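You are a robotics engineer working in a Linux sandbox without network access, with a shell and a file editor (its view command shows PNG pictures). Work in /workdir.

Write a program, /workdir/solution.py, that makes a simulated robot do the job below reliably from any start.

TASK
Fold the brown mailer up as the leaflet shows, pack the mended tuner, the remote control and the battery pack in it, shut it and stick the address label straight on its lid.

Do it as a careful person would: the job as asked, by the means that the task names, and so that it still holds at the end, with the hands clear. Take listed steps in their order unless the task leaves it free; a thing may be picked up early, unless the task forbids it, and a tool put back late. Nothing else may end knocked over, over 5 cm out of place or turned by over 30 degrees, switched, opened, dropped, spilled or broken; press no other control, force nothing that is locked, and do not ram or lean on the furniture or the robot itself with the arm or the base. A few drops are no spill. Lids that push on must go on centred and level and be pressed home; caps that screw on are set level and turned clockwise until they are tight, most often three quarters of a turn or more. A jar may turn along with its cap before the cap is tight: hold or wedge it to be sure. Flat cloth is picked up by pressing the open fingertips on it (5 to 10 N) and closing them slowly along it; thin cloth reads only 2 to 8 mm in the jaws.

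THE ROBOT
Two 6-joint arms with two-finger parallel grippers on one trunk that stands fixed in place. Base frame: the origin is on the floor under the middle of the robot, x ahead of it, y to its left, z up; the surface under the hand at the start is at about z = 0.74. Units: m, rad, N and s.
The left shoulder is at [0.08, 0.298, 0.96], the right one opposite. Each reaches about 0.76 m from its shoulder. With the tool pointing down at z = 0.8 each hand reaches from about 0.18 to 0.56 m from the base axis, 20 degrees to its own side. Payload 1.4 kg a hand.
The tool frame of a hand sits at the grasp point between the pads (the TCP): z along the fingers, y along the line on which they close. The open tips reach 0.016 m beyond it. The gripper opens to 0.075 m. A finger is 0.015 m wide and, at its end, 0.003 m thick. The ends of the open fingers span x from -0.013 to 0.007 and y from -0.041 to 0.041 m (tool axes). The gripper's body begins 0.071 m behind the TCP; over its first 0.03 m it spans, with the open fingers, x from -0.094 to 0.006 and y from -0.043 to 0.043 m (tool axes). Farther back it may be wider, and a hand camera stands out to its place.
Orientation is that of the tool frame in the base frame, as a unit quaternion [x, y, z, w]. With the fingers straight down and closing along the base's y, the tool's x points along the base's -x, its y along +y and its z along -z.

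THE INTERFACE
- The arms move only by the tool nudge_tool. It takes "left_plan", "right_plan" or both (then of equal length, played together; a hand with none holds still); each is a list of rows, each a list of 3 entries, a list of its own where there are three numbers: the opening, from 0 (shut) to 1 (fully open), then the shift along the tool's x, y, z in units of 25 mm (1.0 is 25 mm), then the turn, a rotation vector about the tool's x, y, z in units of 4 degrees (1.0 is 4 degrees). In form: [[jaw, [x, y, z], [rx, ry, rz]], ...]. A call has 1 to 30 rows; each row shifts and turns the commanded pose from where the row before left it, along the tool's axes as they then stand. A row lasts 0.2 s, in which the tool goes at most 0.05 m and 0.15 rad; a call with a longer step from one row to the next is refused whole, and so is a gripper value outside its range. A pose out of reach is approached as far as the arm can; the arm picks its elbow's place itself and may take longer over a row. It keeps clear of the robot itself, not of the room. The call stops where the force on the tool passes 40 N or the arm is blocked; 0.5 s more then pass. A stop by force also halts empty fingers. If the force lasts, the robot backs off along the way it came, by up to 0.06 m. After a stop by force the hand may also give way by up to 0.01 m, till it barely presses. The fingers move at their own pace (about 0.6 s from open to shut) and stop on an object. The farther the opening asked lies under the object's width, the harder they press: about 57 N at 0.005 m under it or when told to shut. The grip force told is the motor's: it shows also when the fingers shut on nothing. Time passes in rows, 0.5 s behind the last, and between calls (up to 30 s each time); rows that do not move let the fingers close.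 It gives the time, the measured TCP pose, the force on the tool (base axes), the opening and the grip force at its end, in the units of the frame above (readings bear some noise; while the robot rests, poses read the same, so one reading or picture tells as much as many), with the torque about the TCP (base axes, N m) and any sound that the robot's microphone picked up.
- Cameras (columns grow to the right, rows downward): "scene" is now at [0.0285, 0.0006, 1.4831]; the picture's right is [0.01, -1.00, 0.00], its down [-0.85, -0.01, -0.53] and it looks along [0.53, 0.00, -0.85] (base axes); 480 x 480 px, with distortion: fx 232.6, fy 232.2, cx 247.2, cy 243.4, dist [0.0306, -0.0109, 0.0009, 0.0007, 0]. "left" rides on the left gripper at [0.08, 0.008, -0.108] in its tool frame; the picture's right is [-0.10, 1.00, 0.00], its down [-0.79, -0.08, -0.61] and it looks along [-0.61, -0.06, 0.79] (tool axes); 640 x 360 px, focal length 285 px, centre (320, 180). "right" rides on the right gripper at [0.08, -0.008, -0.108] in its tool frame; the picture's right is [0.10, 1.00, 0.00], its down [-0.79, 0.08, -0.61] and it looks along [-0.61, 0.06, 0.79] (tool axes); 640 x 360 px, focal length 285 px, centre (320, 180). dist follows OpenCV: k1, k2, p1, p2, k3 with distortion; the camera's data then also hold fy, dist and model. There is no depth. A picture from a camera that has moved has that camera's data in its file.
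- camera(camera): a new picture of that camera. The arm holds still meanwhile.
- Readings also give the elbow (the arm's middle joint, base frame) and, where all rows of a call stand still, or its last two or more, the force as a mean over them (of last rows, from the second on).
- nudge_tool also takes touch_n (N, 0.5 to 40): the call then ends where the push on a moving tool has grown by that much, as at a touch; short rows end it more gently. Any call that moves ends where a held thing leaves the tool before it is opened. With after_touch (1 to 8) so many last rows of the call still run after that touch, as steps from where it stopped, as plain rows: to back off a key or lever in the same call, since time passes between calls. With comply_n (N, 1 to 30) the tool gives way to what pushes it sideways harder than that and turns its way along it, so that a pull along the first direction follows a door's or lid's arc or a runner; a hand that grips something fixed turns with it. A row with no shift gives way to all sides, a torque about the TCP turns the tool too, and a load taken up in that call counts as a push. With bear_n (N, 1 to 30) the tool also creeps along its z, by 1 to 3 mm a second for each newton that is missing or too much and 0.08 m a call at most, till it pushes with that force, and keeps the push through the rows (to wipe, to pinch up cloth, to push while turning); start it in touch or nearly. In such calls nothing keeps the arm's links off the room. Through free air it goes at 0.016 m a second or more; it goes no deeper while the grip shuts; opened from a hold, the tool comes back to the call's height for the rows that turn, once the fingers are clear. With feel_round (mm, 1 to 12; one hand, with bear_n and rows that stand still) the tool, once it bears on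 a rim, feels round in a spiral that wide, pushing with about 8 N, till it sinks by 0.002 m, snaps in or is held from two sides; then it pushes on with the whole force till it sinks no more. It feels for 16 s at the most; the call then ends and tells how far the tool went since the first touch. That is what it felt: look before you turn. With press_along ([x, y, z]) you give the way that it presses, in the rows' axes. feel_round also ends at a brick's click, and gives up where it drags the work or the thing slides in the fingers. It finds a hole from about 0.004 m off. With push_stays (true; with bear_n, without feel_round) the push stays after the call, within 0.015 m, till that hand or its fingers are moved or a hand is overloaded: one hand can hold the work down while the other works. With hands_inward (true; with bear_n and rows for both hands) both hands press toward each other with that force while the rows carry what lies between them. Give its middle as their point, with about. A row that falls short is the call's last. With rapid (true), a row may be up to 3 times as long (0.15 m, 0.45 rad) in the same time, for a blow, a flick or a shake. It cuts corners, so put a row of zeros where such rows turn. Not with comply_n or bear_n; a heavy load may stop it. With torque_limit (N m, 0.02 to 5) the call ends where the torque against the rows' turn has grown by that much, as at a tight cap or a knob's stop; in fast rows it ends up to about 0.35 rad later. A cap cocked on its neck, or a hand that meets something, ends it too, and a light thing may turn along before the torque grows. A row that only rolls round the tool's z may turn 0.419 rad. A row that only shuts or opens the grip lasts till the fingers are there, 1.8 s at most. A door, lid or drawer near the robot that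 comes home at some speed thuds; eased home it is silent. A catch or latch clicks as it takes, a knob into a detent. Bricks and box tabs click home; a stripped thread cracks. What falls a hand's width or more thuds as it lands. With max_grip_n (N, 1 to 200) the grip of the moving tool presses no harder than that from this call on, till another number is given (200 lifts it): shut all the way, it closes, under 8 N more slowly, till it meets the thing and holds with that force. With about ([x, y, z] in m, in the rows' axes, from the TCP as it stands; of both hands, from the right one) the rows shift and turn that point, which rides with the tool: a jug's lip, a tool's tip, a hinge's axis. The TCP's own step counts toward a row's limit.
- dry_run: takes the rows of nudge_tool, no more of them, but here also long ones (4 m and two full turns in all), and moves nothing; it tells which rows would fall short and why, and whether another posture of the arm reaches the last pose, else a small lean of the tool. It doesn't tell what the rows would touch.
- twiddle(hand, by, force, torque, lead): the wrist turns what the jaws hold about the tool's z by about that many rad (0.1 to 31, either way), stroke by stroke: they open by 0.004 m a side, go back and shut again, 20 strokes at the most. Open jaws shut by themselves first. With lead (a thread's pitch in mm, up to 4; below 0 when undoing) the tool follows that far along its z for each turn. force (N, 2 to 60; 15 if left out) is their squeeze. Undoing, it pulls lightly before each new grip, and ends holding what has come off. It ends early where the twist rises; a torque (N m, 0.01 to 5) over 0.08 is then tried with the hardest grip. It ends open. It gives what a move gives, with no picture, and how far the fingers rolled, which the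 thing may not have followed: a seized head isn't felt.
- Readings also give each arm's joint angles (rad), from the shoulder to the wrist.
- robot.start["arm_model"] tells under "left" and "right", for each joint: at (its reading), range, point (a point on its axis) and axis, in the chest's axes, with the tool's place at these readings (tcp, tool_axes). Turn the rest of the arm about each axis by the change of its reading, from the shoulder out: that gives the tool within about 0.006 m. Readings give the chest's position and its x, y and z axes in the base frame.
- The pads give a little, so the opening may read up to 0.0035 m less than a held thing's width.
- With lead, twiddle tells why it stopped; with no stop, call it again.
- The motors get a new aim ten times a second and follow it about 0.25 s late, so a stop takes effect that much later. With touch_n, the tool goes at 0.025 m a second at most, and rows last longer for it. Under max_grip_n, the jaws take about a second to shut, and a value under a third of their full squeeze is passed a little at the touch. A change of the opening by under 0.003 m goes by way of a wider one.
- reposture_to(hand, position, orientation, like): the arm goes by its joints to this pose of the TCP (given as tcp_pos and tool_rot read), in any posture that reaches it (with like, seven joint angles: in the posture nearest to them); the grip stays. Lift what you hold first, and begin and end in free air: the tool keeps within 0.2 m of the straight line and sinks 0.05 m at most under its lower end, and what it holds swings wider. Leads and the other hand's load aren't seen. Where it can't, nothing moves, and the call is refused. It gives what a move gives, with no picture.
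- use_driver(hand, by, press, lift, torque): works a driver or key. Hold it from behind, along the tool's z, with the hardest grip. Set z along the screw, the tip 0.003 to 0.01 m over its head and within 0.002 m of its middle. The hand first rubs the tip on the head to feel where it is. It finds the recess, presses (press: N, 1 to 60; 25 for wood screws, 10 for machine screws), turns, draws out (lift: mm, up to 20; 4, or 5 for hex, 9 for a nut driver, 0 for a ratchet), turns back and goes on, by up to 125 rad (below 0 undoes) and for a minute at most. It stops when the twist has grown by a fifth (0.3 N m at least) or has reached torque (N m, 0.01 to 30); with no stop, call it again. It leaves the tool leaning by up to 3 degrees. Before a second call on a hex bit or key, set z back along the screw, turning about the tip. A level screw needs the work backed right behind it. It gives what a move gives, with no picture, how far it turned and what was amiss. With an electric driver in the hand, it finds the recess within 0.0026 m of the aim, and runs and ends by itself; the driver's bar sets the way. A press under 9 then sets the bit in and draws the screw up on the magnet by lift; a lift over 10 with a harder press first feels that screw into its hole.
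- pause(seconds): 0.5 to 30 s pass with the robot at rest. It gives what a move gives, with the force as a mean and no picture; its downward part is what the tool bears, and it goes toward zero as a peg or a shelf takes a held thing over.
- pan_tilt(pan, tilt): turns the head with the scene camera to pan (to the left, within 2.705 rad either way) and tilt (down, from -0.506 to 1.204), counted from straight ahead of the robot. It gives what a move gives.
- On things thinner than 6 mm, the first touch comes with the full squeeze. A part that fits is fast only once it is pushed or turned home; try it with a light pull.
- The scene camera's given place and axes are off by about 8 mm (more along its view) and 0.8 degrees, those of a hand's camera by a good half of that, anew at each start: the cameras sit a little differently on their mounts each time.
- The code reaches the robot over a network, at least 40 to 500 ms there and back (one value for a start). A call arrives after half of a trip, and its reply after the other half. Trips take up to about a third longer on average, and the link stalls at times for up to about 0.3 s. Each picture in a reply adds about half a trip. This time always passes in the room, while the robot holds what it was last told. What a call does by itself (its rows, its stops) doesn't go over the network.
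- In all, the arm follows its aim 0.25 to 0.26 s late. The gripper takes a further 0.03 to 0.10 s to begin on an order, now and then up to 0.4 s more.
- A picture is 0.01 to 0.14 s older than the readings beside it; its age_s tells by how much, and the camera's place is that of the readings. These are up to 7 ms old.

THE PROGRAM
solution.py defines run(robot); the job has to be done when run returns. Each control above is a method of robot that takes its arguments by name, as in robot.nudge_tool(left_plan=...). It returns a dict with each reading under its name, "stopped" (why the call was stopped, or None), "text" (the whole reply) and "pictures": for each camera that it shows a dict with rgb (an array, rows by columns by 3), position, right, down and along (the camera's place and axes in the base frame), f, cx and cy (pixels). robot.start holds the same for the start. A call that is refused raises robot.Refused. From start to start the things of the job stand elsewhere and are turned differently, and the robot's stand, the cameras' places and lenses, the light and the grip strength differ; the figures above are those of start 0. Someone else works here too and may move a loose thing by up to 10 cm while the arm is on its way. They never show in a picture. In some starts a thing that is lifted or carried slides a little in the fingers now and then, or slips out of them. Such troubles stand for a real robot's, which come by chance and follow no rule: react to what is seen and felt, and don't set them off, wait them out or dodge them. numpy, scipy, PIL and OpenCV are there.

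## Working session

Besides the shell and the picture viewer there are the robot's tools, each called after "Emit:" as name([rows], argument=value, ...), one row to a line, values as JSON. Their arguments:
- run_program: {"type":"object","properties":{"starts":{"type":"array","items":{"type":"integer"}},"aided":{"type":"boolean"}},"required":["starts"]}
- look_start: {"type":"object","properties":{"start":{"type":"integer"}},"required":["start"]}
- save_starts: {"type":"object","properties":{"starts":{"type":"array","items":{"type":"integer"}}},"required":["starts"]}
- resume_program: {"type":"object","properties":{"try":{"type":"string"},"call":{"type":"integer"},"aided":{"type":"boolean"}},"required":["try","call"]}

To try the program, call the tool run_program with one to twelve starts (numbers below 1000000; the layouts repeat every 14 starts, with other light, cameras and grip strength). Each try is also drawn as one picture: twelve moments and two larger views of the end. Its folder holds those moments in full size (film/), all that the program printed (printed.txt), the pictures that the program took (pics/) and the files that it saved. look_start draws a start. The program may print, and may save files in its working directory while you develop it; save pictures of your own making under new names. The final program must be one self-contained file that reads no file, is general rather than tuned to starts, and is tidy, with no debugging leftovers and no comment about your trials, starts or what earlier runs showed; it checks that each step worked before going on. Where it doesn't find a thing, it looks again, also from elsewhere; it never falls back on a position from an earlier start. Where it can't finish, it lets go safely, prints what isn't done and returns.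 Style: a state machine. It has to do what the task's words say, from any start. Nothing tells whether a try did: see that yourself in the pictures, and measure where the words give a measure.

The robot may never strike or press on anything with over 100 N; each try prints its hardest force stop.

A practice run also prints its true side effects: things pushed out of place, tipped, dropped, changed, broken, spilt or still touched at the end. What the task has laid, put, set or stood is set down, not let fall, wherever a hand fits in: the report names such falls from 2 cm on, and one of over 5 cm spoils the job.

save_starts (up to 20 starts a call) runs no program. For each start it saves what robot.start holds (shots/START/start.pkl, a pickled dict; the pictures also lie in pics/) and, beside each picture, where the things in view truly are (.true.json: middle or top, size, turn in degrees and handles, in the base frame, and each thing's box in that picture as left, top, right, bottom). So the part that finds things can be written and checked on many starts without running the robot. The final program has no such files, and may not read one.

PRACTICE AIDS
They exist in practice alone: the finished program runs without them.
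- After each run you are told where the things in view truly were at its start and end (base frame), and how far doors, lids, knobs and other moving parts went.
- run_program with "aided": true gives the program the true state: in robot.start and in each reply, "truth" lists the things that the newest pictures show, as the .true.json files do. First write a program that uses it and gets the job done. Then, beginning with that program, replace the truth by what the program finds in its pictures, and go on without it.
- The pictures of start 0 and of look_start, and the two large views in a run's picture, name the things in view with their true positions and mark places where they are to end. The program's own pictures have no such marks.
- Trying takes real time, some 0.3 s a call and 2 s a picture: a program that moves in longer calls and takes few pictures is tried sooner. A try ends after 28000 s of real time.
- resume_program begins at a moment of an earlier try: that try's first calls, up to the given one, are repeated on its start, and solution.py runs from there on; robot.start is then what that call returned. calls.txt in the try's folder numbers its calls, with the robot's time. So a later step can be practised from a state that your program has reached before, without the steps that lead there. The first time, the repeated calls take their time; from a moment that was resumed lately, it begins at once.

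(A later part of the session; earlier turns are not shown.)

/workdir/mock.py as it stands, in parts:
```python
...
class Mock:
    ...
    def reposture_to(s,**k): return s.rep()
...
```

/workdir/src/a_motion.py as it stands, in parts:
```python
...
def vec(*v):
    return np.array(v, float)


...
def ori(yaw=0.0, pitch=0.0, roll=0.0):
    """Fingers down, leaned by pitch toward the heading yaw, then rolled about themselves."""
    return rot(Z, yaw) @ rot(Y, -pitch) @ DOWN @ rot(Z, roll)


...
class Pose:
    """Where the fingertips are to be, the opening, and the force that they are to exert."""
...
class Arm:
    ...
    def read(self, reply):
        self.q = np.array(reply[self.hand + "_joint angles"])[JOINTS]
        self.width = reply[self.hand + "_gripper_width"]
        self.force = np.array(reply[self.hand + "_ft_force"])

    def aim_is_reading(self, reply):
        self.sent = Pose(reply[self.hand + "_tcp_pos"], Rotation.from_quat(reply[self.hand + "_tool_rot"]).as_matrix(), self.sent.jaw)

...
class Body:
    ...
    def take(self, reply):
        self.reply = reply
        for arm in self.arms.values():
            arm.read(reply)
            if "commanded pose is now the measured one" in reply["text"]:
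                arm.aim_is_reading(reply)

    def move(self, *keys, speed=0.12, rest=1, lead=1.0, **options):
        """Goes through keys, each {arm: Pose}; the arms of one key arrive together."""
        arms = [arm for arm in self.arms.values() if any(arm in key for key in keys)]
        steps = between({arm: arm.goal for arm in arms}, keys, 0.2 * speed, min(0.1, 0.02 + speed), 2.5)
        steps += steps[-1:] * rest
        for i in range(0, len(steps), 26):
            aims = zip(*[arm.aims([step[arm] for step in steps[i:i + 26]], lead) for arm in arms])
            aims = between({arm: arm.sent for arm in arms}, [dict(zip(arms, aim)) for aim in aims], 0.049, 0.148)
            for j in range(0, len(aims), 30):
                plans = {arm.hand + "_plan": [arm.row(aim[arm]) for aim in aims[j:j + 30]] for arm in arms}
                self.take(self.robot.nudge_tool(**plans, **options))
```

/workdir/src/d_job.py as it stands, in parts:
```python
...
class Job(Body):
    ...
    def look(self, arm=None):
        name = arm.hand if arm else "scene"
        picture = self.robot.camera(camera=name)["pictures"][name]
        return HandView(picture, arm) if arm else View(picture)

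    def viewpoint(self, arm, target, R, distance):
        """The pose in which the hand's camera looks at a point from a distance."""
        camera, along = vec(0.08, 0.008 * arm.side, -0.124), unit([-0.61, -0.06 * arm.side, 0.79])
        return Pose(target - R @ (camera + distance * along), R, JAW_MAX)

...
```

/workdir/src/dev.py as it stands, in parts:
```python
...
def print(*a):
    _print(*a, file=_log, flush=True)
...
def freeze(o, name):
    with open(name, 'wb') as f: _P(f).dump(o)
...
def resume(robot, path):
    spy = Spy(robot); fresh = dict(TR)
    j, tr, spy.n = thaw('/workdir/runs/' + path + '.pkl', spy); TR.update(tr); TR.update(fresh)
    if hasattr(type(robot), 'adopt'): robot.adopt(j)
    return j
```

```bash
cd /workdir && cat src/b_cam.py src/c_blank.py src/d_job.py src/dev.py && cat build.sh last.sh
```

```text
# ---------------------------------------------------------------- pictures

class View:
    """A picture with its camera; p and R (columns right, down, along) may be corrected afterwards."""

    def __init__(self, picture):
        self.rgb = np.asarray(picture["rgb"], np.uint8)
        self.p = np.array(picture["position"], float)
        self.R = Rotation.from_matrix(np.array([picture[k] for k in ("right", "down", "along")]).T).as_matrix()
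        self.f = vec(picture["f"], picture.get("fy", picture["f"]))
        self.c = vec(picture["cx"], picture["cy"]) - 0.5
        self.dist = np.array(picture.get("dist", np.zeros(5)), float)
        self.size = self.rgb.shape[1::-1]

    def project(self, points, p=None, R=None):
        local = (np.asarray(points) - (self.p if p is None else p)) @ (self.R if R is None else R)
        depth = np.maximum(local[..., 2], 1e-3)
        x, y = np.clip(local[..., 0] / depth, -2, 2), np.clip(local[..., 1] / depth, -2, 2)
        k1, k2, p1, p2, _ = self.dist
        r2 = np.minimum(x * x + y * y, 2.5)
        gain = 1 + k1 * r2 + k2 * r2 * r2
        xd = x * gain + 2 * p1 * x * y + p2 * (r2 + 2 * x * x)
        yd = y * gain + p1 * (r2 + 2 * y * y) + 2 * p2 * x * y
        return np.stack([xd, yd], -1) * self.f + self.c

    def rays(self, pixels):
        K = np.array([[self.f[0], 0, self.c[0]], [0, self.f[1], self.c[1]], [0, 0, 1]])
        xy = cv2.undistortPoints(np.asarray(pixels, float).reshape(-1, 1, 2), K, self.dist).reshape(-1, 2)
        return np.c_[xy, np.ones(len(xy))] @ self.R.T

    def on_level(self, pixels, z):
        rays = self.rays(pixels)
        return self.p + rays * ((z - self.p[2]) / rays[:, 2:])

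    def inside(self, pixels, margin=0):
        return ((pixels >= margin) & (pixels <= np.array(self.size) - 1 - margin)).all(-1)

    def warp(self, points, image=None):
        """The picture's colours at a grid of points."""
        uv = self.project(points).astype(np.float32)
        return cv2.remap(self.rgb if image is None else image, uv[..., 0], uv[..., 1], cv2.INTER_LINEAR)


# ---------------------------------------------------------------- the flat blank
# The mailer's own axes: u from the front wall to the lid, v to the left, origin under the middle of its floor.

CARD = 0.003
SLOT = 0.0045


def crease_list():
    """The creases, cuts and slots of the flat blank: two ends and the width of the dark band."""
    lines = [((u, -half), (u, half), 0.006) for u, half in ((-0.064, 0.096), (0.064, 0.096), (0.1377, 0.088), (0.262, 0.084))]
    for s in (1, -1):
        lines += [((-0.058, s * 0.103), (0.058, s * 0.103), 0.006), ((-0.056, s * 0.18), (0.056, s * 0.18), 0.012),
                  ((-0.126, s * 0.1002), (-0.072, s * 0.1002), 0.006), ((0.072, s * 0.1002), (0.126, s * 0.1002), 0.006),
                  ((0.146, s * 0.092), (0.254, s * 0.092), 0.006)]
        for t in (1, -1):
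            lines += [((t * 0.0662, s * 0.11), (t * 0.0662, s * 0.154), 0.002), ((t * 0.022, s * 0.0968), (t * 0.045, s * 0.0968), SLOT)]
    return lines


def crease_pieces(length):
    """The creases cut in short pieces: middles, directions, widths."""
    pieces = []
    for a, b, width in crease_list():
        a, b = vec(*a, CARD), vec(*b, CARD)
        n = max(1, round(np.linalg.norm(b - a) / length))
        pieces += [(a + (b - a) * (i + 0.5) / n, unit(b - a), width) for i in range(n)]
    return [np.array(column) for column in zip(*pieces)]


class Frame:
    def __init__(self, origin, yaw):
        self.o, self.yaw, self.R = np.array(origin, float), yaw, rot(Z, yaw)

    def out(self, points):
        return self.o + np.asarray(points, float) @ self.R.T

    def into(self, points):
        return (np.asarray(points, float) - self.o) @ self.R


def brownness(rgb):
    """Where a picture shows card or wood."""
    r, g, b = cv2.GaussianBlur(rgb, (0, 0), 1.0).astype(np.float32).transpose(2, 0, 1) + 1
    return (r > 1.25 * b) & (r > 1.02 * g) & (g > 1.1 * b) & (r > 55)


def log_grey(view):
    """Log brightness; not a number where the picture is not brown."""
    grey = np.log(view.rgb.astype(np.float32) @ np.float32([0.35, 0.55, 0.1]) + 4)
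    grey[~ndimage.binary_erosion(ndimage.binary_closing(brownness(view.rgb), iterations=3))] = np.nan
    return grey


def darkness_map(view, frame, us, vs, step):
    """Narrow dark bands, seen from above on a grid in a frame."""
    u, v = np.meshgrid(np.arange(*us, step), np.arange(*vs, step), indexing="ij")
    points = frame.out(np.stack([u, v, np.full_like(u, CARD)], -1))
    grey = view.warp(points, log_grey(view))
    known = np.isfinite(grey) & view.inside(view.project(points), 2)
    grey, weight = np.where(known, grey, 0).astype(np.float32), known.astype(np.float32)

    def blur(size):
        return cv2.GaussianBlur(grey, (0, 0), size / step) / (cv2.GaussianBlur(weight, (0, 0), size / step) + 1e-6)

    return np.clip(blur(0.006) - blur(0.002), -0.03, 0.03) * weight


def match_creases(view, near, reach, turns):
    """The blank's frame by a search within reach of near, and how well the creases match there."""
    step, us, vs = 0.002, vec(-0.13, 0.28), vec(-0.2, 0.2)
    shape = (len(np.arange(*us, step)), len(np.arange(*vs, step)))
    drawn, card = np.zeros(shape, np.float32), np.zeros(shape, np.float32)

    def cell(p):
        return round((p[1] - vs[0]) / step), round((p[0] - us[0]) / step)

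    for a, b, width in crease_list():
        cv2.line(drawn, cell(a), cell(b), 1.0, max(2, round(width / step) - 1))
    for a, b in (((-0.125, -0.14), (0.125, 0.14)), ((-0.055, -0.2), (0.055, 0.2)), ((0.1, -0.1), (0.28, 0.1))):
        cv2.rectangle(card, cell(a), cell(b), 1.0, -1)
    pattern = (cv2.GaussianBlur(drawn, (0, 0), 1.2) - cv2.GaussianBlur(drawn, (0, 0), 3.5)) * card
    best = (-1.0, near)
    for turn in turns:
        frame = Frame(near.o, near.yaw + turn)
        dark = darkness_map(view, frame, us + [-reach, reach], vs + [-reach, reach], step)
        energy = cv2.matchTemplate(dark * dark, card, cv2.TM_CCORR) + 2e-5 * card.sum()
        score = cv2.matchTemplate(dark, pattern, cv2.TM_CCORR) / np.sqrt(energy * (pattern ** 2).sum())
        i, j = np.unravel_index(score.argmax(), score.shape)
        if score[i, j] > best[0]:
            best = (score[i, j], Frame(frame.out([i * step - reach, j * step - reach, 0]), frame.yaw))
    return best[1], best[0]


def find_creases(view, frame, reach, length=0.02):
    """Pieces of crease near where a frame puts them: their middles and directions, and the pixels where they are seen."""
    middles, ways, widths = crease_pieces(length)
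    across = np.abs(np.cross(Z, ways))
    step = 0.0005
    offsets = np.arange(-reach - 0.024, reach + 0.0241, step)
    along = np.linspace(-0.45, 0.45, 15) * length
    points = frame.out(middles[:, None, None] + along[None, :, None, None] * ways[:, None, None]
                       + offsets[None, None, :, None] * across[:, None, None])
    flat = points.reshape(-1, len(offsets), 3)
    grey = np.where(view.inside(view.project(flat), 2), view.warp(flat, log_grey(view)), np.nan)
    dips = []
    for width, profile in zip(widths, grey.reshape(points.shape[:3]).mean(1)):
        gap = round((0.5 * width + 0.002) / step)
        smooth = ndimage.gaussian_filter1d(profile, 0.2 * width / step, truncate=2)
        before, after = np.roll(smooth, gap) - smooth, np.roll(smooth, -gap) - smooth
        dip = np.nan_to_num((before + after) / 2 - 0.25 * np.maximum(np.abs(before - after) - 0.1, 0), nan=-1)
        dips.append(dip / 0.06 * (dip < 0.25) if width > 0.005 else dip / 0.1)
    dips = np.array(dips)
    guess = np.zeros(len(dips))
    if reach > 0.004:
        votes = np.clip(dips - 0.2, 0, np.where(widths > 0.005, 1, 2)[:, None])
        for axis in (0, 1):
            group = across[:, axis] > 0.5
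            guess[group] = best_shear(votes[group], middles[group], offsets, reach)
    near = np.where(np.abs(offsets - guess[:, None]) <= min(reach, 0.004), dips, -1)
    rows, k = np.arange(len(near)), near.argmax(1).clip(1, len(offsets) - 2)
    good = (near[rows, k] > 0.4) & (np.minimum(near[rows, k - 1], near[rows, k + 1]) > 0) & (widths != SLOT)
    return middles[good], ways[good], view.project(frame.out(middles + offsets[k, None] * across))[good]


def best_shear(votes, middles, offsets, reach):
    """The offsets, linear over the blank, that collect the most votes."""
    step = offsets[1] - offsets[0]
    weight = votes.max(1) + 1e-6
    places = middles[:, :2] - np.average(middles[:, :2], 0, weight)
    slopes = np.linspace(-1, 1, 17) * min(0.08, 4 * reach)
    a, b, c = np.meshgrid(slopes, slopes, np.arange(-reach, reach, 2 * step), indexing="ij")
    trials = np.c_[a.ravel(), b.ravel()] @ places.T + c.reshape(-1, 1)
    index = np.rint((trials - offsets[0]) / step).astype(int).clip(0, len(offsets) - 1)
    return trials[votes[np.arange(len(votes)), index].sum(1).argmax()]


def line_misses(view, frame, seen, p=None, R=None):
    """By how many pixels the seen pieces lie beside their lines."""
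    middles, ways, pixels = seen
    a = view.project(frame.out(middles), p, R)
    d = view.project(frame.out(middles + 0.002 * ways), p, R) - a
    return (d[:, 0] * (pixels - a)[:, 1] - d[:, 1] * (pixels - a)[:, 0]) / (np.linalg.norm(d, axis=1) + 1e-9)


# ---------------------------------------------------------------- the arms' true geometry

class HandView(View):
    """A hand camera's picture, placed by the arm's corrected geometry."""

    def __init__(self, picture, arm):
        super().__init__(picture)
        p, R, _ = arm.fk(arm.q)
        self.arm, self.q, self.width = arm, arm.q - PLAY * arm.way, arm.width
        self.on_tool = R.T @ (self.p - p), R.T @ self.R
        self.place()

    def mounted(self):
        return self.on_tool[0] + self.arm.mount[:3], expm(self.arm.mount[3:]) @ self.on_tool[1]

    def place(self):
        p, R, _ = self.arm.true_fk(self.q)
        place, axes = self.mounted()
        self.p, self.R = p + R @ place, R @ axes


def finger_corners(width):
    return np.array([[0.0065, s * (width / 2 + 0.0012), 0.0] for s in (1, -1)])


def find_fingertips(views):
    """Pixels of the two fingers' corners, from pictures with the same opening."""
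    view = views[0]
    grey = np.percentile([v.rgb[..., 0] for v in views], 70, axis=0).astype(np.float32)
    found = []
    for x, y in view.project(finger_corners(view.width), *view.mounted()).astype(int):
        patch = cv2.resize(grey[y - 20:y + 20, x - 20:x + 20], None, fx=4, fy=4, interpolation=cv2.INTER_CUBIC)
        labels, _ = ndimage.label(patch < (np.percentile(patch, 2) + np.percentile(patch, 70)) / 2)
        rows, columns = np.nonzero(labels == np.bincount(labels[labels > 0]).argmax())
        top = rows < rows.min() + 6
        found.append((vec(columns[top].mean() + 0.5, rows.min()) / 4 - 0.5) + [x - 20, y - 20])
    return np.array(found)


def fit_arms(views, frame, tips):
    """Fits the arms' errors and the blank's frame to the creases and fingertips seen; gives the frame."""
    first = {view.arm: view for view in views}

    def apply(x):
        for arm, errors in zip(first, x[3:].reshape(len(first), -1)):
            if not np.array_equal(errors, arm.errors):
                arm.set_errors(errors.copy())
                for view in views:
                    if view.arm is arm:
                        view.place()
        blank = Frame(frame.o + [x[0], x[1], 0], frame.yaw + np.degrees(x[2]))
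        return blank, np.concatenate([line_misses(view, blank, view.seen) for view in views])

    def misses(x):
        out = [apply(x)[1] * weights, x[:3] / [0.03, 0.03, 0.05]]
        for arm, view in first.items():
            out.append((arm.errors - ERROR_GUESS) / ERROR_SPREAD)
            if arm in tips:
                out.append(2 * (view.project(finger_corners(view.width), *view.mounted()) - tips[arm]).ravel())
        return np.concatenate(out)

    x, weights = np.concatenate([np.zeros(3)] + [arm.errors for arm in first]), 0.4
    for scale in (20.0, 4.0, 2.0, 1.5, 1.5):
        x = newton_step(misses, x)
        blank, missed = apply(x)
        weights = 0.4 / np.sqrt(1 + (missed / scale) ** 4)
    for arm in first:
        arm.goal = Pose(*arm.true_fk(arm.q_goal)[:2], arm.goal.jaw)
    return blank


# ---------------------------------------------------------------- the job

TABLE = 0.74


class Job(Body):
    def __init__(self, robot):
        super().__init__(robot)
        self.box = None

    def parked(self, arm):
        return Pose([0.27, arm.side * 0.42, 0.95], ori(arm.side * 10), JAW_MAX)

    def look(self, arm=None):
        name = arm.hand if arm else "scene"
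        picture = self.robot.camera(camera=name)["pictures"][name]
        return HandView(picture, arm) if arm else View(picture)

    def viewpoint(self, arm, target, R, distance):
        """The pose in which the hand's camera looks at a point from a distance."""
        camera, along = vec(0.08, 0.008 * arm.side, -0.124), unit([-0.61, -0.06 * arm.side, 0.79])
        return Pose(target - R @ (camera + distance * along), R, JAW_MAX)

    def find_blank(self):
        self.take(self.robot.pan_tilt(pan=0.0, tilt=1.05))
        self.move({arm: self.parked(arm) for arm in self.arms.values()}, speed=0.2)
        self.box, score = match_creases(self.look(), Frame([0.35, 0, TABLE], 0), 0.2, np.arange(-50, 51, 2))

    def measure_arms(self):
        """Each hand's camera looks at the blank from several sides, which tells where the fingers truly are."""
        views, tips = [], {}
        for arm in self.arms.values():
            own = []
            for u, v, heading, pitch, roll, distance in ((0.0, 0.0, -30, -15, -10, 0.26), (0.01, 0.03, -70, 5, 20, 0.22),
                                                         (0.03, 0.0, -40, -10, 70, 0.22), (0.0, -0.06, -40, 20, 0, 0.21),
                                                         (0.13, 0.0, -10, 0, -20, 0.24), (0.02, 0.08, -10, -10, -40, 0.21)):
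                R = ori(arm.side * heading, pitch, arm.side * roll)
                pose = self.viewpoint(arm, self.box.out([u, arm.side * v, 0]), R, distance)
                pose.p[0] += max(0.0, 0.2 - (pose.p + R @ vec(0.09, 0, -0.124))[0], 0.21 - (pose.p - 0.2 * R[:, 2])[0])
                self.move({arm: pose}, speed=0.2, rest=2)
                view = self.look(arm)
                view.seen = find_creases(view, self.box, 0.02 if own else 0.045)
                own.append(view)
                self.box = fit_arms(own, self.box, {})
            tips[arm] = find_fingertips(own)
            self.box = fit_arms(own, self.box, tips)
            for view in own:
                view.seen = find_creases(view, self.box, 0.01)
            views += own
            self.move({arm: arm.goal.but(by=0.08 * Z)}, {arm: self.parked(arm)}, speed=0.2)
        self.box = fit_arms(views, self.box, tips)
        self.views, self.tips = views, tips

# ---------------------------------------------------------------- development helpers
import pickle, time
np.set_printoptions(precision=4, suppress=True, linewidth=220)
SHORT = {'front wall': 'F', 'back wall': 'B', 'lid': 'Lid', 'tuck flap': 'T', 'left front ear': 'lfe', 'right front ear': 'rfe', 'left back ear': 'lbe', 'right back ear': 'rbe',
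         'left outer wall': 'lo', 'left wall top': 'lt', 'left inner wall': 'li', 'right outer wall': 'ro', 'right wall top': 'rt', 'right inner wall': 'ri', 'left lid wing': 'lw', 'right lid wing': 'rw'}
TR = {}
FRESH = set()
_log = open('log.txt', 'w')
_print = print
def print(*a):
    _print(*a, file=_log, flush=True)
def note(r):
    FRESH.clear()
    for t in r.get('truth') or []:
        TR[t['name']] = t; FRESH.add(t['name'])
    extra = [l for l in r['text'].split('\n') if not l.startswith(('t:', 'left_', 'right_', 'chest', 'head', 'left joints', 'right joints', 'taken', 'stops so far'))]
    if extra: print('   !!', ' | '.join(extra)[:400])
_take = Body.take
def take(self, r):
    _take(self, r); note(r)
    for a in self.arms.values():
        if getattr(a, 'miss', 0) > 0.002: print('   !! miss', a.hand, round(a.miss, 4), a.q_goal); a.miss = 0
Body.take = take
def true_box():
    t = TR['brown mailer']
    return vec(*t['centre'][:2], 0.74), rot(Z, t['yaw'] + 90)
def show(b, tag=''):
    t = TR['brown mailer']; o, R = b.box.o, b.box.R
    s = ' '.join(f"{v}={TR['brown mailer ' + k]['now']:.0f}" for k, v in SHORT.items() if 'brown mailer ' + k in FRESH and abs(TR['brown mailer ' + k]['now']) > 0.5)
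    f = lambda v: '(' + ','.join(f'{x * 1000:.0f}' for x in v) + ')'
    print(f"{b.reply['t']:.0f}s {tag}: box{f(t['centre'])} y{t['yaw'] + 90:.0f} t{t['tilt']} {s} |", ' '.join(f"{a.hand[0]}{f(R.T @ (a.now.p - o))}e{f(R.T @ (a.now.p - a.goal.p))}F{f(R.T @ a.force / 1000)}" for a in b.arms.values()))
def cal_report(j):
    print('box', j.box.o, j.box.yaw, 'true', TR.get('brown mailer'))
    print([(len(v.seen[0]), round(float(np.median(abs(line_misses(v, j.box, v.seen)))), 1)) for v in j.views])
    for a in j.arms.values():
        v = next(v for v in j.views if v.arm is a)
        print(a.hand, np.degrees(a.offset).round(1), (a.errors[6:12] * 1000).round(1), (v.project(finger_corners(v.width), *v.mounted()) - j.tips[a]).ravel().round(1))
class Spy:
    def __init__(s, robot): s.r = robot; s.n = 0; s.start = robot.start; s.Refused = robot.Refused; note(robot.start)
    def __getattr__(s, k):
        def f(**kw):
            s.n += 1
            r = getattr(s.r, k)(**kw)
            if k == 'camera': note(r)
            return r
        return f
class _P(pickle.Pickler):
    def persistent_id(s, o):
        if isinstance(o, Spy): return 'robot'
        if isinstance(o, type) and o.__module__ == Spy.__module__ and globals().get(o.__name__) is o: return o.__name__
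def freeze(o, name):
    with open(name, 'wb') as f: _P(f).dump(o)
def thaw(name, robot=None):
    u = pickle.Unpickler.__new__(type('U', (pickle.Unpickler,), {'persistent_load': lambda s, k: robot if k == 'robot' else globals()[k]}))
    u.__init__(open(name, 'rb')); return u.load()
def ck(j, name):
    freeze((j, dict(TR), j.robot.n), f'ck_{name}.pkl'); print(f'## checkpoint {name}: call {j.robot.n} t {j.reply["t"]}')
def resume(robot, path):
    spy = Spy(robot); fresh = dict(TR)
    j, tr, spy.n = thaw('/workdir/runs/' + path + '.pkl', spy); TR.update(tr); TR.update(fresh)
    if hasattr(type(robot), 'adopt'): robot.adopt(j)
    return j
cat src/a_motion.py src/b_cam.py src/c_blank.py src/d_job.py src/dev.py src/$1.py > solution.py
#!/bin/bash
d=$(ls -d /workdir/runs/* | tail -1); n=$(basename $d | cut -d_ -f1)
for r in /workdir/runs/${n}_*; do echo "== $r"; cat $r/log.txt; done
```

View /workdir/v/a.png

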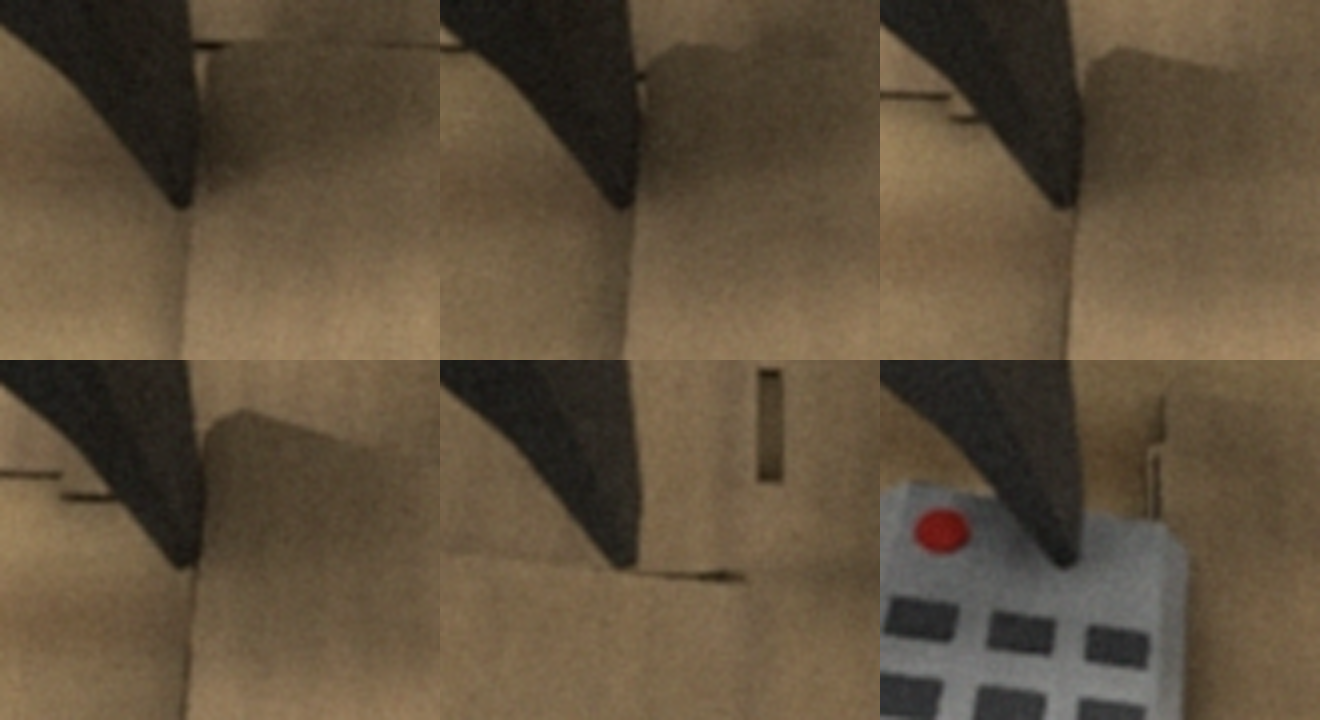

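```bash
cd /workdir && cat src/exp8.py && cat mock.py && ls src runs v && cat runs/018*/log.txt | head -40
```

```text
def run(robot):
    j=resume(robot,'014_start12/ck_cal')
    B=j.box
    def both(u,hinge,r,th,F=0,tilt=8,dz=0,down=0,w=0.075,off=0,T=0):
        out={}
        for A in (j.left,j.right):
            s=A.side;R=B.R@rot(X,-s*tilt)@DOWN
            p=B.out([u,s*(hinge+r*cosd(th)+off*sind(th)),0.0015+r*sind(th)-off*cosd(th)+dz])-R[:,1]*s*w/2
            out[A]=Pose(p,R,w,B.R@vec(0,-s*(F*cosd(th)+T*sind(th)),-F*sind(th)+T*cosd(th)-down))
        return out
    def start(u,h,r):
        j.move(both(u,h,r+0.006,0,dz=0.025),speed=0.2)
        j.move(both(u,h,r+0.006,0,dz=-0.0015),both(u,h,r+0.006,0,dz=-0.0015,down=8),both(u,h,r,0,F=10,dz=-0.0015,down=8),both(u,h,r,0,F=10,dz=-0.0015,down=3),speed=0.025);show(j,'in')
    u,h,r=-0.085,0.1005,0.0605
    start(u,h,r)
    for th in (0,10,20,27,33):
        j.move(both(u,h,r,th,F=10),speed=0.05);show(j,'arc');j.look(j.left)
    j.move(both(u,h,r,50),both(u,h,r+0.015,30),both(u,h,r+0.015,6),speed=0.1);show(j,'free')
    j.move(*[both(u,h,0.045,a,off=0.0015) for a in np.linspace(8,80,8)],both(u,h,0.06,35,off=0.005,tilt=20),both(u,h,0.075,30,off=0.005,tilt=35),speed=0.08);show(j,f'push')
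    j.move(both(u,h,0.085,60,off=0.0,tilt=35),both(u,h,0.085,60,off=0.0,tilt=35,w=0),both(u,h,0.085,25,off=0.0,tilt=45,w=0))
    last=25
    for th in (115,135,155):
        j.move(*[both(u,h,0.045,a,off=0.004,w=0,tilt=45-a/8,T=1+a/50) for a in np.linspace(last,th,8)],speed=0.08);show(j,f'push{th}')
        last=th-65
        j.move(*[both(u,h,0.045,a,off=0.004,w=0,tilt=45-a/8) for a in np.linspace(th,last,4)],speed=0.08);show(j,f'back')
    j.take(robot.pause(seconds=20));j.robot.n+=1;show(j,'20s');j.look()
    u,h,r=0,0.180,0.074
    j.move({A:A.goal.but(by=0.05*Z) for A in (j.left,j.right)},both(u,h,r+0.008,0,dz=0.09))
    start(u,h,r);j.look(j.left)
    for th in (15,30,45,60,75):
        j.move(both(u,h,r,th,F=10,tilt=8-max(0,th-15)*0.8),speed=0.04);show(j,'arc')
    j.move(both(u,h,r+0.015,80),speed=0.03);show(j,'free')
"""Kinematic stand-in for the robot: catches crashes and reach problems offline."""
import sys, pickle, json, runpy, os, numpy as np
from scipy.spatial.transform import Rotation as Rot
sys.path.insert(0,'/workdir/src')
import kin
class Mock:
    class Refused(Exception): pass
    def __init__(s,n):
        s.start=pickle.load(open(f'/workdir/shots/{n}/start.pkl','rb'))
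        T={}
        for c in ['scene','left','right']:
            for t in json.load(open(f'/workdir/shots/{n}/pics/000_{c}.true.json'))['things']: T[t['name']]=t
        s.truth=list(T.values()); s.start['truth']=s.truth
        s.K={h:kin.Kin(s.start,h) for h in('left','right')}
        s.q={h:k.q0.copy() for h,k in s.K.items()}; s.qc={h:k.q0.copy() for h,k in s.K.items()}
        s.c={h:k.fk(k.q0) for h,k in s.K.items()}; s.w={h:0.075 for h in s.K}; s.t=0; s.calls=0
    def adopt(s,j):
        for h,a in j.arms.items():
            s.q[h]=a.q.copy();s.qc[h]=a.q.copy();s.c[h]=(a.sent.p.copy(),a.sent.R.copy())
    def rep(s):
        r={'stopped':None,'text':'t: 0','t':s.t,'truth':s.truth,'pictures':{}}
        for h in s.K:
            r[h+'_joint angles']=list(np.insert(s.q[h],2,0)); r[h+'_gripper_width']=s.w[h]; r[h+'_ft_force']=[0,0,0]; r[h+'_torque']=[0,0,0]; r[h+'_gripper_force']=0
            p,R=s.K[h].fk(s.q[h]); r[h+'_tcp_pos']=list(p); r[h+'_tool_rot']=list(Rot.from_matrix(R).as_quat())
        return r
    def nudge_tool(s,**kw):
        s.calls+=1
        for h in s.K:
            rows=kw.get(h+'_plan')
            if not rows: continue
            assert len(rows)<=30
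            for j,d,w in rows:
                d=np.array(d)*0.025;w=np.radians(np.array(w)*4)
                assert np.linalg.norm(d)<=0.05 and np.linalg.norm(w)<=0.15 and 0<=j<=1
                p,R=s.c[h]; s.c[h]=(p+R@d,R@Rot.from_rotvec(w).as_matrix()); s.w[h]=j*0.075
                s.qc[h],e=s.K[h].ik(*s.c[h],s.qc[h],8)
                f=np.array([0.005,0.0165+0.016*np.sin(s.qc[h][1]),0.0175,0.015,0.0125,0.0125])
                s.q[h]=np.clip(s.q[h],s.qc[h]-f,s.qc[h]+f)
            n=len(rows)
        s.t+=0.2*n+0.9
        return s.rep()
    def pause(s,seconds): s.t+=seconds; return s.rep()
    def reposture_to(s,**k): return s.rep()
    def pan_tilt(s,**k): return s.rep()
    def camera(s,camera): return {'stopped':None,'text':'taken','truth':s.truth,'pictures':{camera:s.start['pictures'][camera]}}
if __name__=='__main__':
    np.seterr(all="ignore")
    os.makedirs('/tmp/mock',exist_ok=True); os.chdir('/tmp/mock')
    m=Mock(int(sys.argv[1])); g={'__name__':'sol'}; exec(compile(open('/workdir/solution.py').read(),'/workdir/solution.py','exec'),g)
    def measure(j):
        t=g['TR']['brown mailer'];j.box=g['Frame']([*t['centre'][:2],.74],t['yaw']+90)
    g['Job'].measure_arms=measure; g['cal_report']=lambda j:0
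    g['run'](m)
    print('time',round(m.t),'calls',m.calls); os.system("grep -A1 '!!' log.txt | cut -c1-150 | head -30")
runs:
002_start0
003_start7
004_start11
004_start2
005_start3
006_start2
007_start11
008_start11
009_start11
010_start11
011_start1
011_start11
011_start4
012_start1
012_start10
012_start4
013_start12
014_start12
015_start12
016_start12
017_start12
018_start12

src:
a_motion.py
b_cam.py
c_blank.py
d_job.py
dev.py
exp1.py
exp2.py
exp3.py
exp4.py
exp5.py
exp6.py
exp7.py
exp8.py
kin.py

v:
a.png
all.png
64s in: box(362,-7,742) y-3 t0  | l(-86,117,7)e(-1,-6,2)F(-4,11,5) r(-85,-121,7)e(-0,3,2)F(-2,-11,4)
65s arc: box(365,-7,742) y-3 t0 lfe=3 rfe=2 | l(-86,115,10)e(-1,-9,3)F(2,5,-2) r(-85,-120,9)e(0,4,2)F(3,-5,-2)
66s arc: box(366,-7,742) y-3 t0 lfe=9 rfe=9 | l(-84,115,16)e(1,-8,-1)F(-2,7,-2) r(-83,-119,16)e(2,4,-1)F(-1,-8,-4)
68s arc: box(367,-7,741) y-3 t0 lfe=20 rfe=18 | l(-82,114,27)e(3,-6,-0)F(0,8,-1) r(-82,-118,25)e(3,2,-2)F(-0,-9,-2)
69s arc: box(367,-7,741) y-3 t0 lfe=25 rfe=26 | l(-82,112,32)e(3,-5,-2)F(1,9,-0) r(-81,-115,33)e(4,2,-1)F(0,-7,-0)
70s arc: box(367,-4,742) y-3 t0 lfe=7 rfe=7 | l(-74,82,43)e(11,-32,3)F(1,-0,-2) r(-72,-79,47)e(13,35,8)F(1,-1,-2)
73s free: box(367,-4,742) y-3 t0 lfe=7 rfe=7 | l(-89,138,11)e(-4,0,-4)F(0,-2,1) r(-88,-140,13)e(-3,-1,-1)F(-0,2,2)
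77s push: box(367,-1,741) y-4 t0 lfe=32 rfe=22 | l(-85,139,54)e(-0,1,-2)F(1,-1,2) r(-88,-138,56)e(-3,-0,-1)F(3,1,-2)
   !! right hand out of reach, approached as far as the arm can: row 7 (row 7: the arm would meet the robot's body; short by 0.017 m and 0.052 rad)
   !! right hand out of reach, approached as far as the arm can: row 1 (row 1: the arm would meet the robot's body; short by 0.017 m and 0.07 rad)
80s push115: box(367,-1,741) y-4 t0 lfe=32 rfe=22 | l(-84,163,34)e(1,78,-10)F(2,2,-2) r(-85,-167,47)e(0,-82,3)F(-1,-0,2)
   !! right hand out of reach, approached as far as the arm can: row 3 (row 3: the arm would meet the robot's body; short by 0.013 m and 0.035 rad)
81s back: box(367,-1,741) y-4 t0 lfe=32 rfe=22 | l(-77,181,42)e(8,48,8)F(-2,-1,1) r(-75,-172,50)e(10,-40,17)F(1,1,0)
84s push135: box(367,-1,741) y-4 t0 lfe=32 rfe=22 | l(-68,112,63)e(17,40,27)F(2,2,3) r(-75,-107,67)e(10,-36,31)F(-2,-1,1)
86s back: box(367,-1,741) y-4 t0 lfe=32 rfe=22 | l(-87,172,50)e(-2,52,7)F(-1,-2,2) r(-73,-162,64)e(12,-42,22)F(-1,1,2)
88s push155: box(367,-1,741) y-4 t0 lfe=32 rfe=22 | l(-72,107,46)e(13,45,22)F(0,0,1) r(-74,-101,52)e(11,-39,28)F(-3,-1,1)
91s back: box(367,-1,741) y-4 t0 lfe=32 rfe=22 | l(-80,159,68)e(5,54,22)F(-1,-1,0) r(-72,-146,76)e(13,-42,30)F(1,1,0)
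112s 20s: box(367,-1,741) y-4 t0 lfe=32 rfe=22 | l(-82,160,68)e(3,55,21)F(-0,-2,0) r(-73,-147,76)e(12,-42,30)F(1,0,0)
120s in: box(369,-15,742) y-3 t0 lfe=31 rfe=22 | l(18,226,30)e(18,9,25)F(-3,3,5) r(18,-215,30)e(18,2,25)F(-2,-1,-2)
122s arc: box(369,-16,742) y-3 t0 lfe=31 rfe=22 | l(14,222,52)e(14,7,26)F(2,0,-2) r(18,-215,62)e(18,-1,36)F(0,-0,-3)
124s arc: box(369,-16,742) y-3 t0 lfe=31 rfe=22 | l(8,209,43)e(8,3,7)F(-1,1,0) r(17,-205,57)e(17,2,21)F(-2,-0,0)
125s arc: box(369,-16,742) y-3 t0 lfe=31 rfe=22 | l(14,201,46)e(14,4,2)F(-4,2,1) r(22,-194,62)e(22,2,18)F(-4,-2,0)
127s arc: box(369,-16,742) y-3 t0 lfe=31 rfe=22 | l(16,191,42)e(16,7,-6)F(-3,2,1) r(23,-185,55)e(23,-1,7)F(-3,-3,0)
128s arc: box(369,-16,742) y-3 t0 lfe=31 rfe=22 | l(15,185,33)e(15,14,-16)F(-4,2,0) r(22,-178,46)e(22,-7,-3)F(-4,-2,1)
133s free: box(369,-16,742) y-3 t0 lfe=31 rfe=22 | l(8,215,112)e(8,57,18)F(4,0,0) r(5,-205,125)e(5,-47,31)F(4,0,0)
```

```bash
cd /workdir && ls runs/016* runs/016*/film | head -50; ls pics shots/12 shots/12/pics
```

```text
runs/016_start12:
calls.txt
ck_ears.pkl
ck_sides.pkl
film
film.png
log.txt
pics
printed.txt
solution.py

runs/016_start12/film:
00_52s.png
01_60s.png
02_66s.png
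03_71s.png
04_79s.png
05_79s.png
06_86s.png
07_92s.png
08_97s.png
09_103s.png
10_105s.png
11_105s.png
pics:

shots/12:
pics
start.pkl

shots/12/pics:
000_left.json
000_left.png
000_left.true.json
000_right.json
000_right.png
000_right.true.json
000_scene.json
000_scene.png
000_scene.true.json
```

View /workdir/runs/016_start12/film.png

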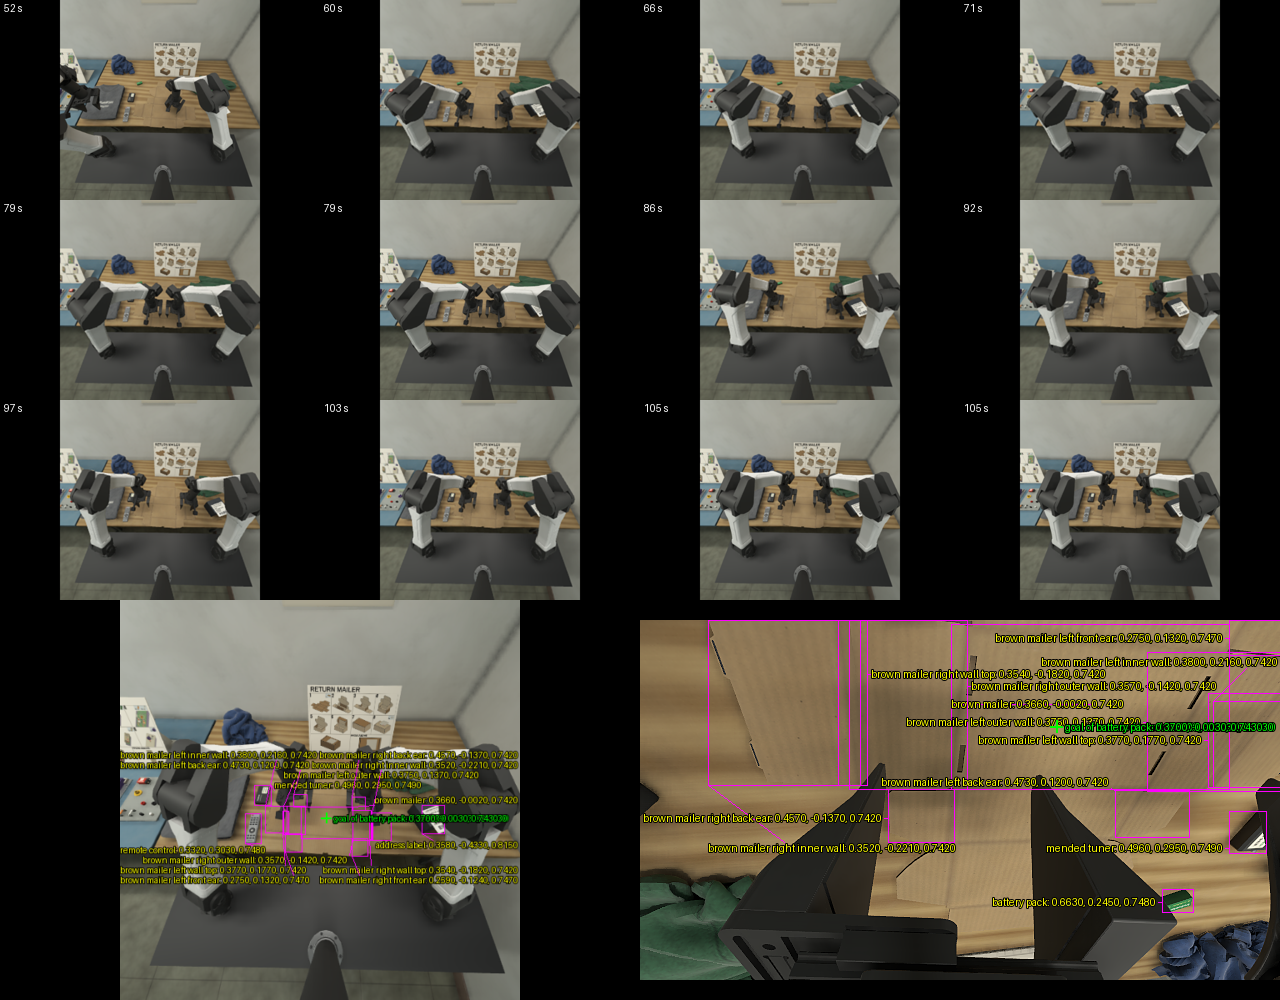

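```bash
cd /workdir && cat runs/016*/log.txt; cat runs/016*/printed.txt | cut -c1-600; python3 -c "
import json
for t in json.load(open('shots/12/pics/000_scene.true.json'))['things']: print(t)
"
```

```text
62s down: box(362,-5,741) y-3 t0  | l(-86,132,5)e(-1,2,-0)F(1,1,13) r(-87,-133,5)e(-2,-3,-0)F(-0,-1,14)
64s in: box(362,-5,741) y-3 t0  | l(-86,123,5)e(-1,-1,0)F(-3,9,11) r(-86,-122,6)e(-1,1,1)F(-2,-9,10)
66s light: box(363,-7,742) y-3 t0  | l(-86,117,6)e(-1,-7,1)F(4,5,-1) r(-87,-121,7)e(-2,3,2)F(3,-8,8)
67s arc15: box(365,-6,742) y-3 t0 lfe=15 rfe=13 | l(-83,116,22)e(2,-5,-0)F(-1,8,-2) r(-84,-118,22)e(1,4,-1)F(-0,-9,-2)
69s arc30: box(365,-6,742) y-3 t0 lfe=29 rfe=29 | l(-83,111,35)e(2,-4,-2)F(-0,8,1) r(-84,-113,36)e(1,3,-1)F(-0,-8,-1)
70s arc45: box(365,-7,741) y-3 t0 lfe=11 rfe=11 | l(-77,81,48)e(8,-25,-1)F(1,-0,-2) r(-73,-85,50)e(12,21,0)F(1,-1,-2)
71s arc60: box(365,-7,741) y-3 t0 lfe=11 rfe=11 | l(-80,79,54)e(5,-14,-5)F(-0,1,-1) r(-78,-82,56)e(7,12,-3)F(-1,-1,-2)
72s arc75: box(365,-7,741) y-3 t0 lfe=11 rfe=11 | l(-86,79,55)e(-1,-0,-10)F(-2,3,-1) r(-84,-80,58)e(1,-1,-7)F(-3,-3,2)
74s arc90: box(365,-7,741) y-3 t0 lfe=11 rfe=11 | l(-87,69,60)e(-2,6,-7)F(-2,3,0) r(-88,-69,61)e(-3,-5,-6)F(-2,-3,-0)
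75s free: box(365,-7,741) y-3 t0 lfe=11 rfe=11 | l(-85,65,88)e(-0,2,0)F(0,1,-2) r(-84,-64,87)e(1,-0,0)F(-0,-1,-3)
79s 3s: box(365,-7,741) y-3 t0 lfe=11 rfe=11 | l(-85,65,88)e(-0,1,1)F(1,-0,-2) r(-84,-64,88)e(1,-0,0)F(1,-1,-1)
## checkpoint ears: call 41 t 78.9
86s down: box(365,-7,741) y-3 t0 lfe=11 rfe=11 | l(-1,224,4)e(-1,1,-1)F(2,0,14) r(-2,-224,5)e(-2,-2,-0)F(0,1,11)
87s in: box(366,-6,741) y-3 t0 lfe=11 rfe=11 | l(0,215,5)e(0,-2,-0)F(-4,9,10) r(-1,-215,6)e(-1,2,0)F(-5,-8,12)
89s light: box(366,-6,742) y-3 t0 lfe=11 rfe=11 | l(-1,214,5)e(-1,-3,-0)F(3,10,-1) r(-2,-213,7)e(-2,4,2)F(4,-5,0)
91s arc15: box(365,-6,741) y-3 t0 lfe=11 rfe=11 lt=7 li=7 rt=7 ri=7 | l(-1,211,24)e(-1,-3,-2)F(1,10,-1) r(-2,-213,24)e(-2,1,-2)F(-1,-9,-2)
92s arc30: box(365,-6,741) y-3 t0 lfe=11 rfe=11 lt=14 li=14 rt=14 ri=14 | l(-1,206,39)e(-1,-1,-4)F(0,9,-0) r(-2,-207,41)e(-2,-0,-3)F(0,-7,-1)
94s arc45: box(366,-2,742) y-4 t0 lfe=11 rfe=11 lt=-2 li=1 rt=-1 ri=2 | l(-2,170,52)e(-2,-26,-7)F(-0,-0,-1) r(-1,-175,54)e(-1,20,-5)F(1,-1,-2)
96s arc60: box(366,-2,742) y-4 t0 lfe=11 rfe=11 lt=-2 li=1 rt=-1 ri=2 | l(-1,165,60)e(-1,-15,-11)F(0,1,-2) r(-1,-169,63)e(-1,11,-8)F(-0,-1,-2)
97s arc75: box(366,-2,742) y-4 t0 lfe=11 rfe=11 lt=-2 li=1 rt=-1 ri=2 | l(-3,159,68)e(-3,-3,-10)F(-1,0,-2) r(-2,-162,70)e(-2,-0,-8)F(-4,-2,0)
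99s arc90: box(366,-2,742) y-4 t0 lfe=11 rfe=11 lt=-2 li=1 rt=-1 ri=2 | l(-4,148,71)e(-4,5,-10)F(-5,1,-0) r(-3,-149,74)e(-3,-6,-7)F(-4,-2,0)
101s arc105: box(366,-2,742) y-4 t0 lfe=11 rfe=11 lt=-2 li=1 rt=-1 ri=2 | l(-4,131,68)e(-4,7,-11)F(-4,3,-0) r(-2,-135,71)e(-2,-11,-8)F(-3,-3,0)
103s arc120: box(366,-2,742) y-4 t0 lfe=11 rfe=11 lt=-2 li=1 rt=-1 ri=2 | l(-7,118,59)e(-7,12,-12)F(-3,2,1) r(-4,-122,63)e(-4,-16,-8)F(-3,-2,1)
104s free: box(366,-2,742) y-4 t0 lfe=11 rfe=11 lt=-2 li=1 rt=-1 ri=2 | l(-2,111,94)e(-2,0,-1)F(0,-1,-2) r(-2,-111,95)e(-2,-0,0)F(-1,1,-2)
## checkpoint sides: call 56 t 104.4
{'name': 'brown mailer', 'centre': [0.362, -0.005, 0.741], 'size': [0.206, 0.128, 0.003], 'yaw': -93.0, 'tilt': 0, 'foot_top_z': [0.74, 0.743], 'box': [194, 276, 257, 320]}
{'name': 'mended tuner', 'centre': [0.496, 0.295, 0.749], 'size': [0.099, 0.054, 0.018], 'yaw': -1.0, 'tilt': 0, 'foot_top_z': [0.74, 0.758], 'box': [126, 265, 144, 291]}
{'name': 'brown mailer inside', 'top': [0.366, -0.006, 0.743], 'size': [0.162, 0.101], 'yaw': -93.0}
{'name': 'remote control', 'centre': [0.332, 0.303, 0.748], 'size': [0.04, 0.132, 0.016], 'yaw': -89.0, 'tilt': 0, 'foot_top_z': [0.74, 0.756], 'box': [118, 302, 137, 347]}
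{'name': 'battery pack', 'centre': [0.663, 0.245, 0.748], 'size': [0.054, 0.026, 0.016], 'yaw': -66.0, 'tilt': 0, 'foot_top_z': [0.74, 0.756], 'box': [152, 233, 160, 243]}
{'name': 'address label', 'centre': [0.358, -0.433, 0.815], 'size': [0.1, 0.1, 0.0], 'yaw': -68.0, 'tilt': 0, 'foot_top_z': [0.814, 0.816], 'box': [327, 252, 344, 276]}
{'name': 'brown mailer left inner wall', 'centre': [0.374, 0.213, 0.741], 'handles': [[0.376, 0.242, 0.741]], 'moves': 'turns', 'axis': [1.0, -0.06, 0.0], 'pivot': [0.372, 0.177, 0.741], 'now': 0.0, 'shut_open': [90.0, 0.0], 'box': [146, 287, 171, 325]}
{'name': 'brown mailer left wall top', 'centre': [0.372, 0.174, 0.741], 'moves': 'turns', 'axis': [1.0, -0.06, 0.0], 'pivot': [0.372, 0.171, 0.741], 'now': 0.0, 'shut_open': [90.0, 0.0], 'box': [169, 286, 173, 322]}
{'name': 'brown mailer right outer wall', 'centre': [0.354, -0.145, 0.741], 'moves': 'turns', 'axis': [-1.0, 0.06, 0.0], 'pivot': [0.356, -0.109, 0.741], 'now': 0.0, 'shut_open': [90.0, 0.0], 'box': [251, 273, 279, 310]}
{'name': 'brown mailer right front ear', 'centre': [0.256, -0.129, 0.741], 'handles': [[0.258, -0.152, 0.741]], 'moves': 'turns', 'axis': [-1.0, 0.06, 0.0], 'pivot': [0.255, -0.1, 0.741], 'now': -0.0, 'shut_open': [90.0, 0.0], 'box': [256, 309, 278, 332]}
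{'name': 'brown mailer left outer wall', 'centre': [0.37, 0.134, 0.741], 'moves': 'turns', 'axis': [1.0, -0.06, 0.0], 'pivot': [0.368, 0.098, 0.741], 'now': 0.0, 'shut_open': [90.0, 0.0], 'box': [171, 283, 194, 323]}
{'name': 'brown mailer right wall top', 'centre': [0.352, -0.185, 0.741], 'moves': 'turns', 'axis': [-1.0, 0.06, 0.0], 'pivot': [0.352, -0.181, 0.741], 'now': 0.0, 'shut_open': [90.0, 0.0], 'box': [271, 274, 280, 306]}
{'name': 'brown mailer front wall', 'centre': [0.262, 0.0, 0.741], 'moves': 'turns', 'axis': [0.06, 1.0, 0.0], 'pivot': [0.298, -0.002, 0.741], 'now': 0.0, 'shut_open': [90.0, 0.0], 'box': [195, 310, 261, 343]}
{'name': 'brown mailer left front ear', 'centre': [0.27, 0.129, 0.741], 'handles': [[0.275, 0.152, 0.741]], 'moves': 'turns', 'axis': [1.0, -0.06, 0.0], 'pivot': [0.266, 0.1, 0.741], 'now': -0.0, 'shut_open': [90.0, 0.0], 'box': [176, 320, 195, 343]}
{'name': 'brown mailer right inner wall', 'centre': [0.35, -0.224, 0.741], 'handles': [[0.348, -0.252, 0.741]], 'moves': 'turns', 'axis': [-1.0, 0.06, 0.0], 'pivot': [0.352, -0.188, 0.741], 'now': 0.0, 'shut_open': [90.0, 0.0], 'box': [273, 271, 301, 306]}
{'name': 'brown mailer right back ear', 'centre': [0.454, -0.14, 0.741], 'handles': [[0.449, -0.162, 0.741]], 'moves': 'turns', 'axis': [-1.0, 0.06, 0.0], 'pivot': [0.458, -0.111, 0.741], 'now': 0.0, 'shut_open': [90.0, 0.0], 'box': [247, 259, 265, 276]}
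```

```bash
cd /workdir && python3 - <<'E'
s=open('src/a_motion.py').read()
s=s.replace('''            if "commanded pose is now the measured one" in reply["text"]:
                arm.aim_is_reading(reply)
''','''            if "commanded pose is now the measured one" in reply["text"]:
                arm.aim_is_reading(reply)
        for arm in self.arms.values():
            if arm.hand + " hand out of reach" in reply["text"]:
                self.agree_on_aim(arm)

    def agree_on_aim(self, arm):
        """After a row has fallen short the robot's aim is unknown: it is set to where the hand is."""
        arm.aim_is_reading(self.reply)
        try:
            self.take(self.robot.reposture_to(hand=arm.hand, position=self.reply[arm.hand + "_tcp_pos"],
                                              orientation=self.reply[arm.hand + "_tool_rot"], like=self.reply[arm.hand + "_joint angles"]))
        except self.robot.Refused as refusal:
            print("The hand's aim could not be set:", refusal)
''')
open('src/a_motion.py','w').write(s)
E
cat > src/exp9.py <<'E'
def run(robot):
    j=resume(robot,'014_start12/ck_cal')
    L,R=j.left,j.right
    views=[]
    j.move({L:j.viewpoint(L,vec(0.40,-0.13,0.93),ori(-60,45),0.30)},speed=0.2)
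    for yaw,jaw in ((30,0.075),(30,0.0),(120,0.075),(-60,0.0)):
        j.move({R:Pose([0.40,-0.13,0.83],ori(yaw),jaw)},speed=0.2,rest=3)
        views.append((j.look(L),R.now,R.width,R.q.copy()))
    for yaw,pitch,roll,jaw in ((110,85,0,0.075),(110,85,90,0.0)):
        j.move({R:Pose([0.38,-0.06,0.93],ori(yaw,pitch,roll),jaw)},speed=0.2,rest=3)
        views.append((j.look(L),R.now,R.width,R.q.copy()))
    freeze(views,'hand.pkl')
E
bash build.sh exp9 && python3 mock.py 12
```

```text
   !! miss right 0.0183 [ 0.1874  0.6708  1.5221  1.4359  0.1349 -1.9595]
   !! miss right 0.0409 [ 0.1724  0.8854  1.3475  1.4359  0.1349 -0.5728]
time 37 calls 9
```

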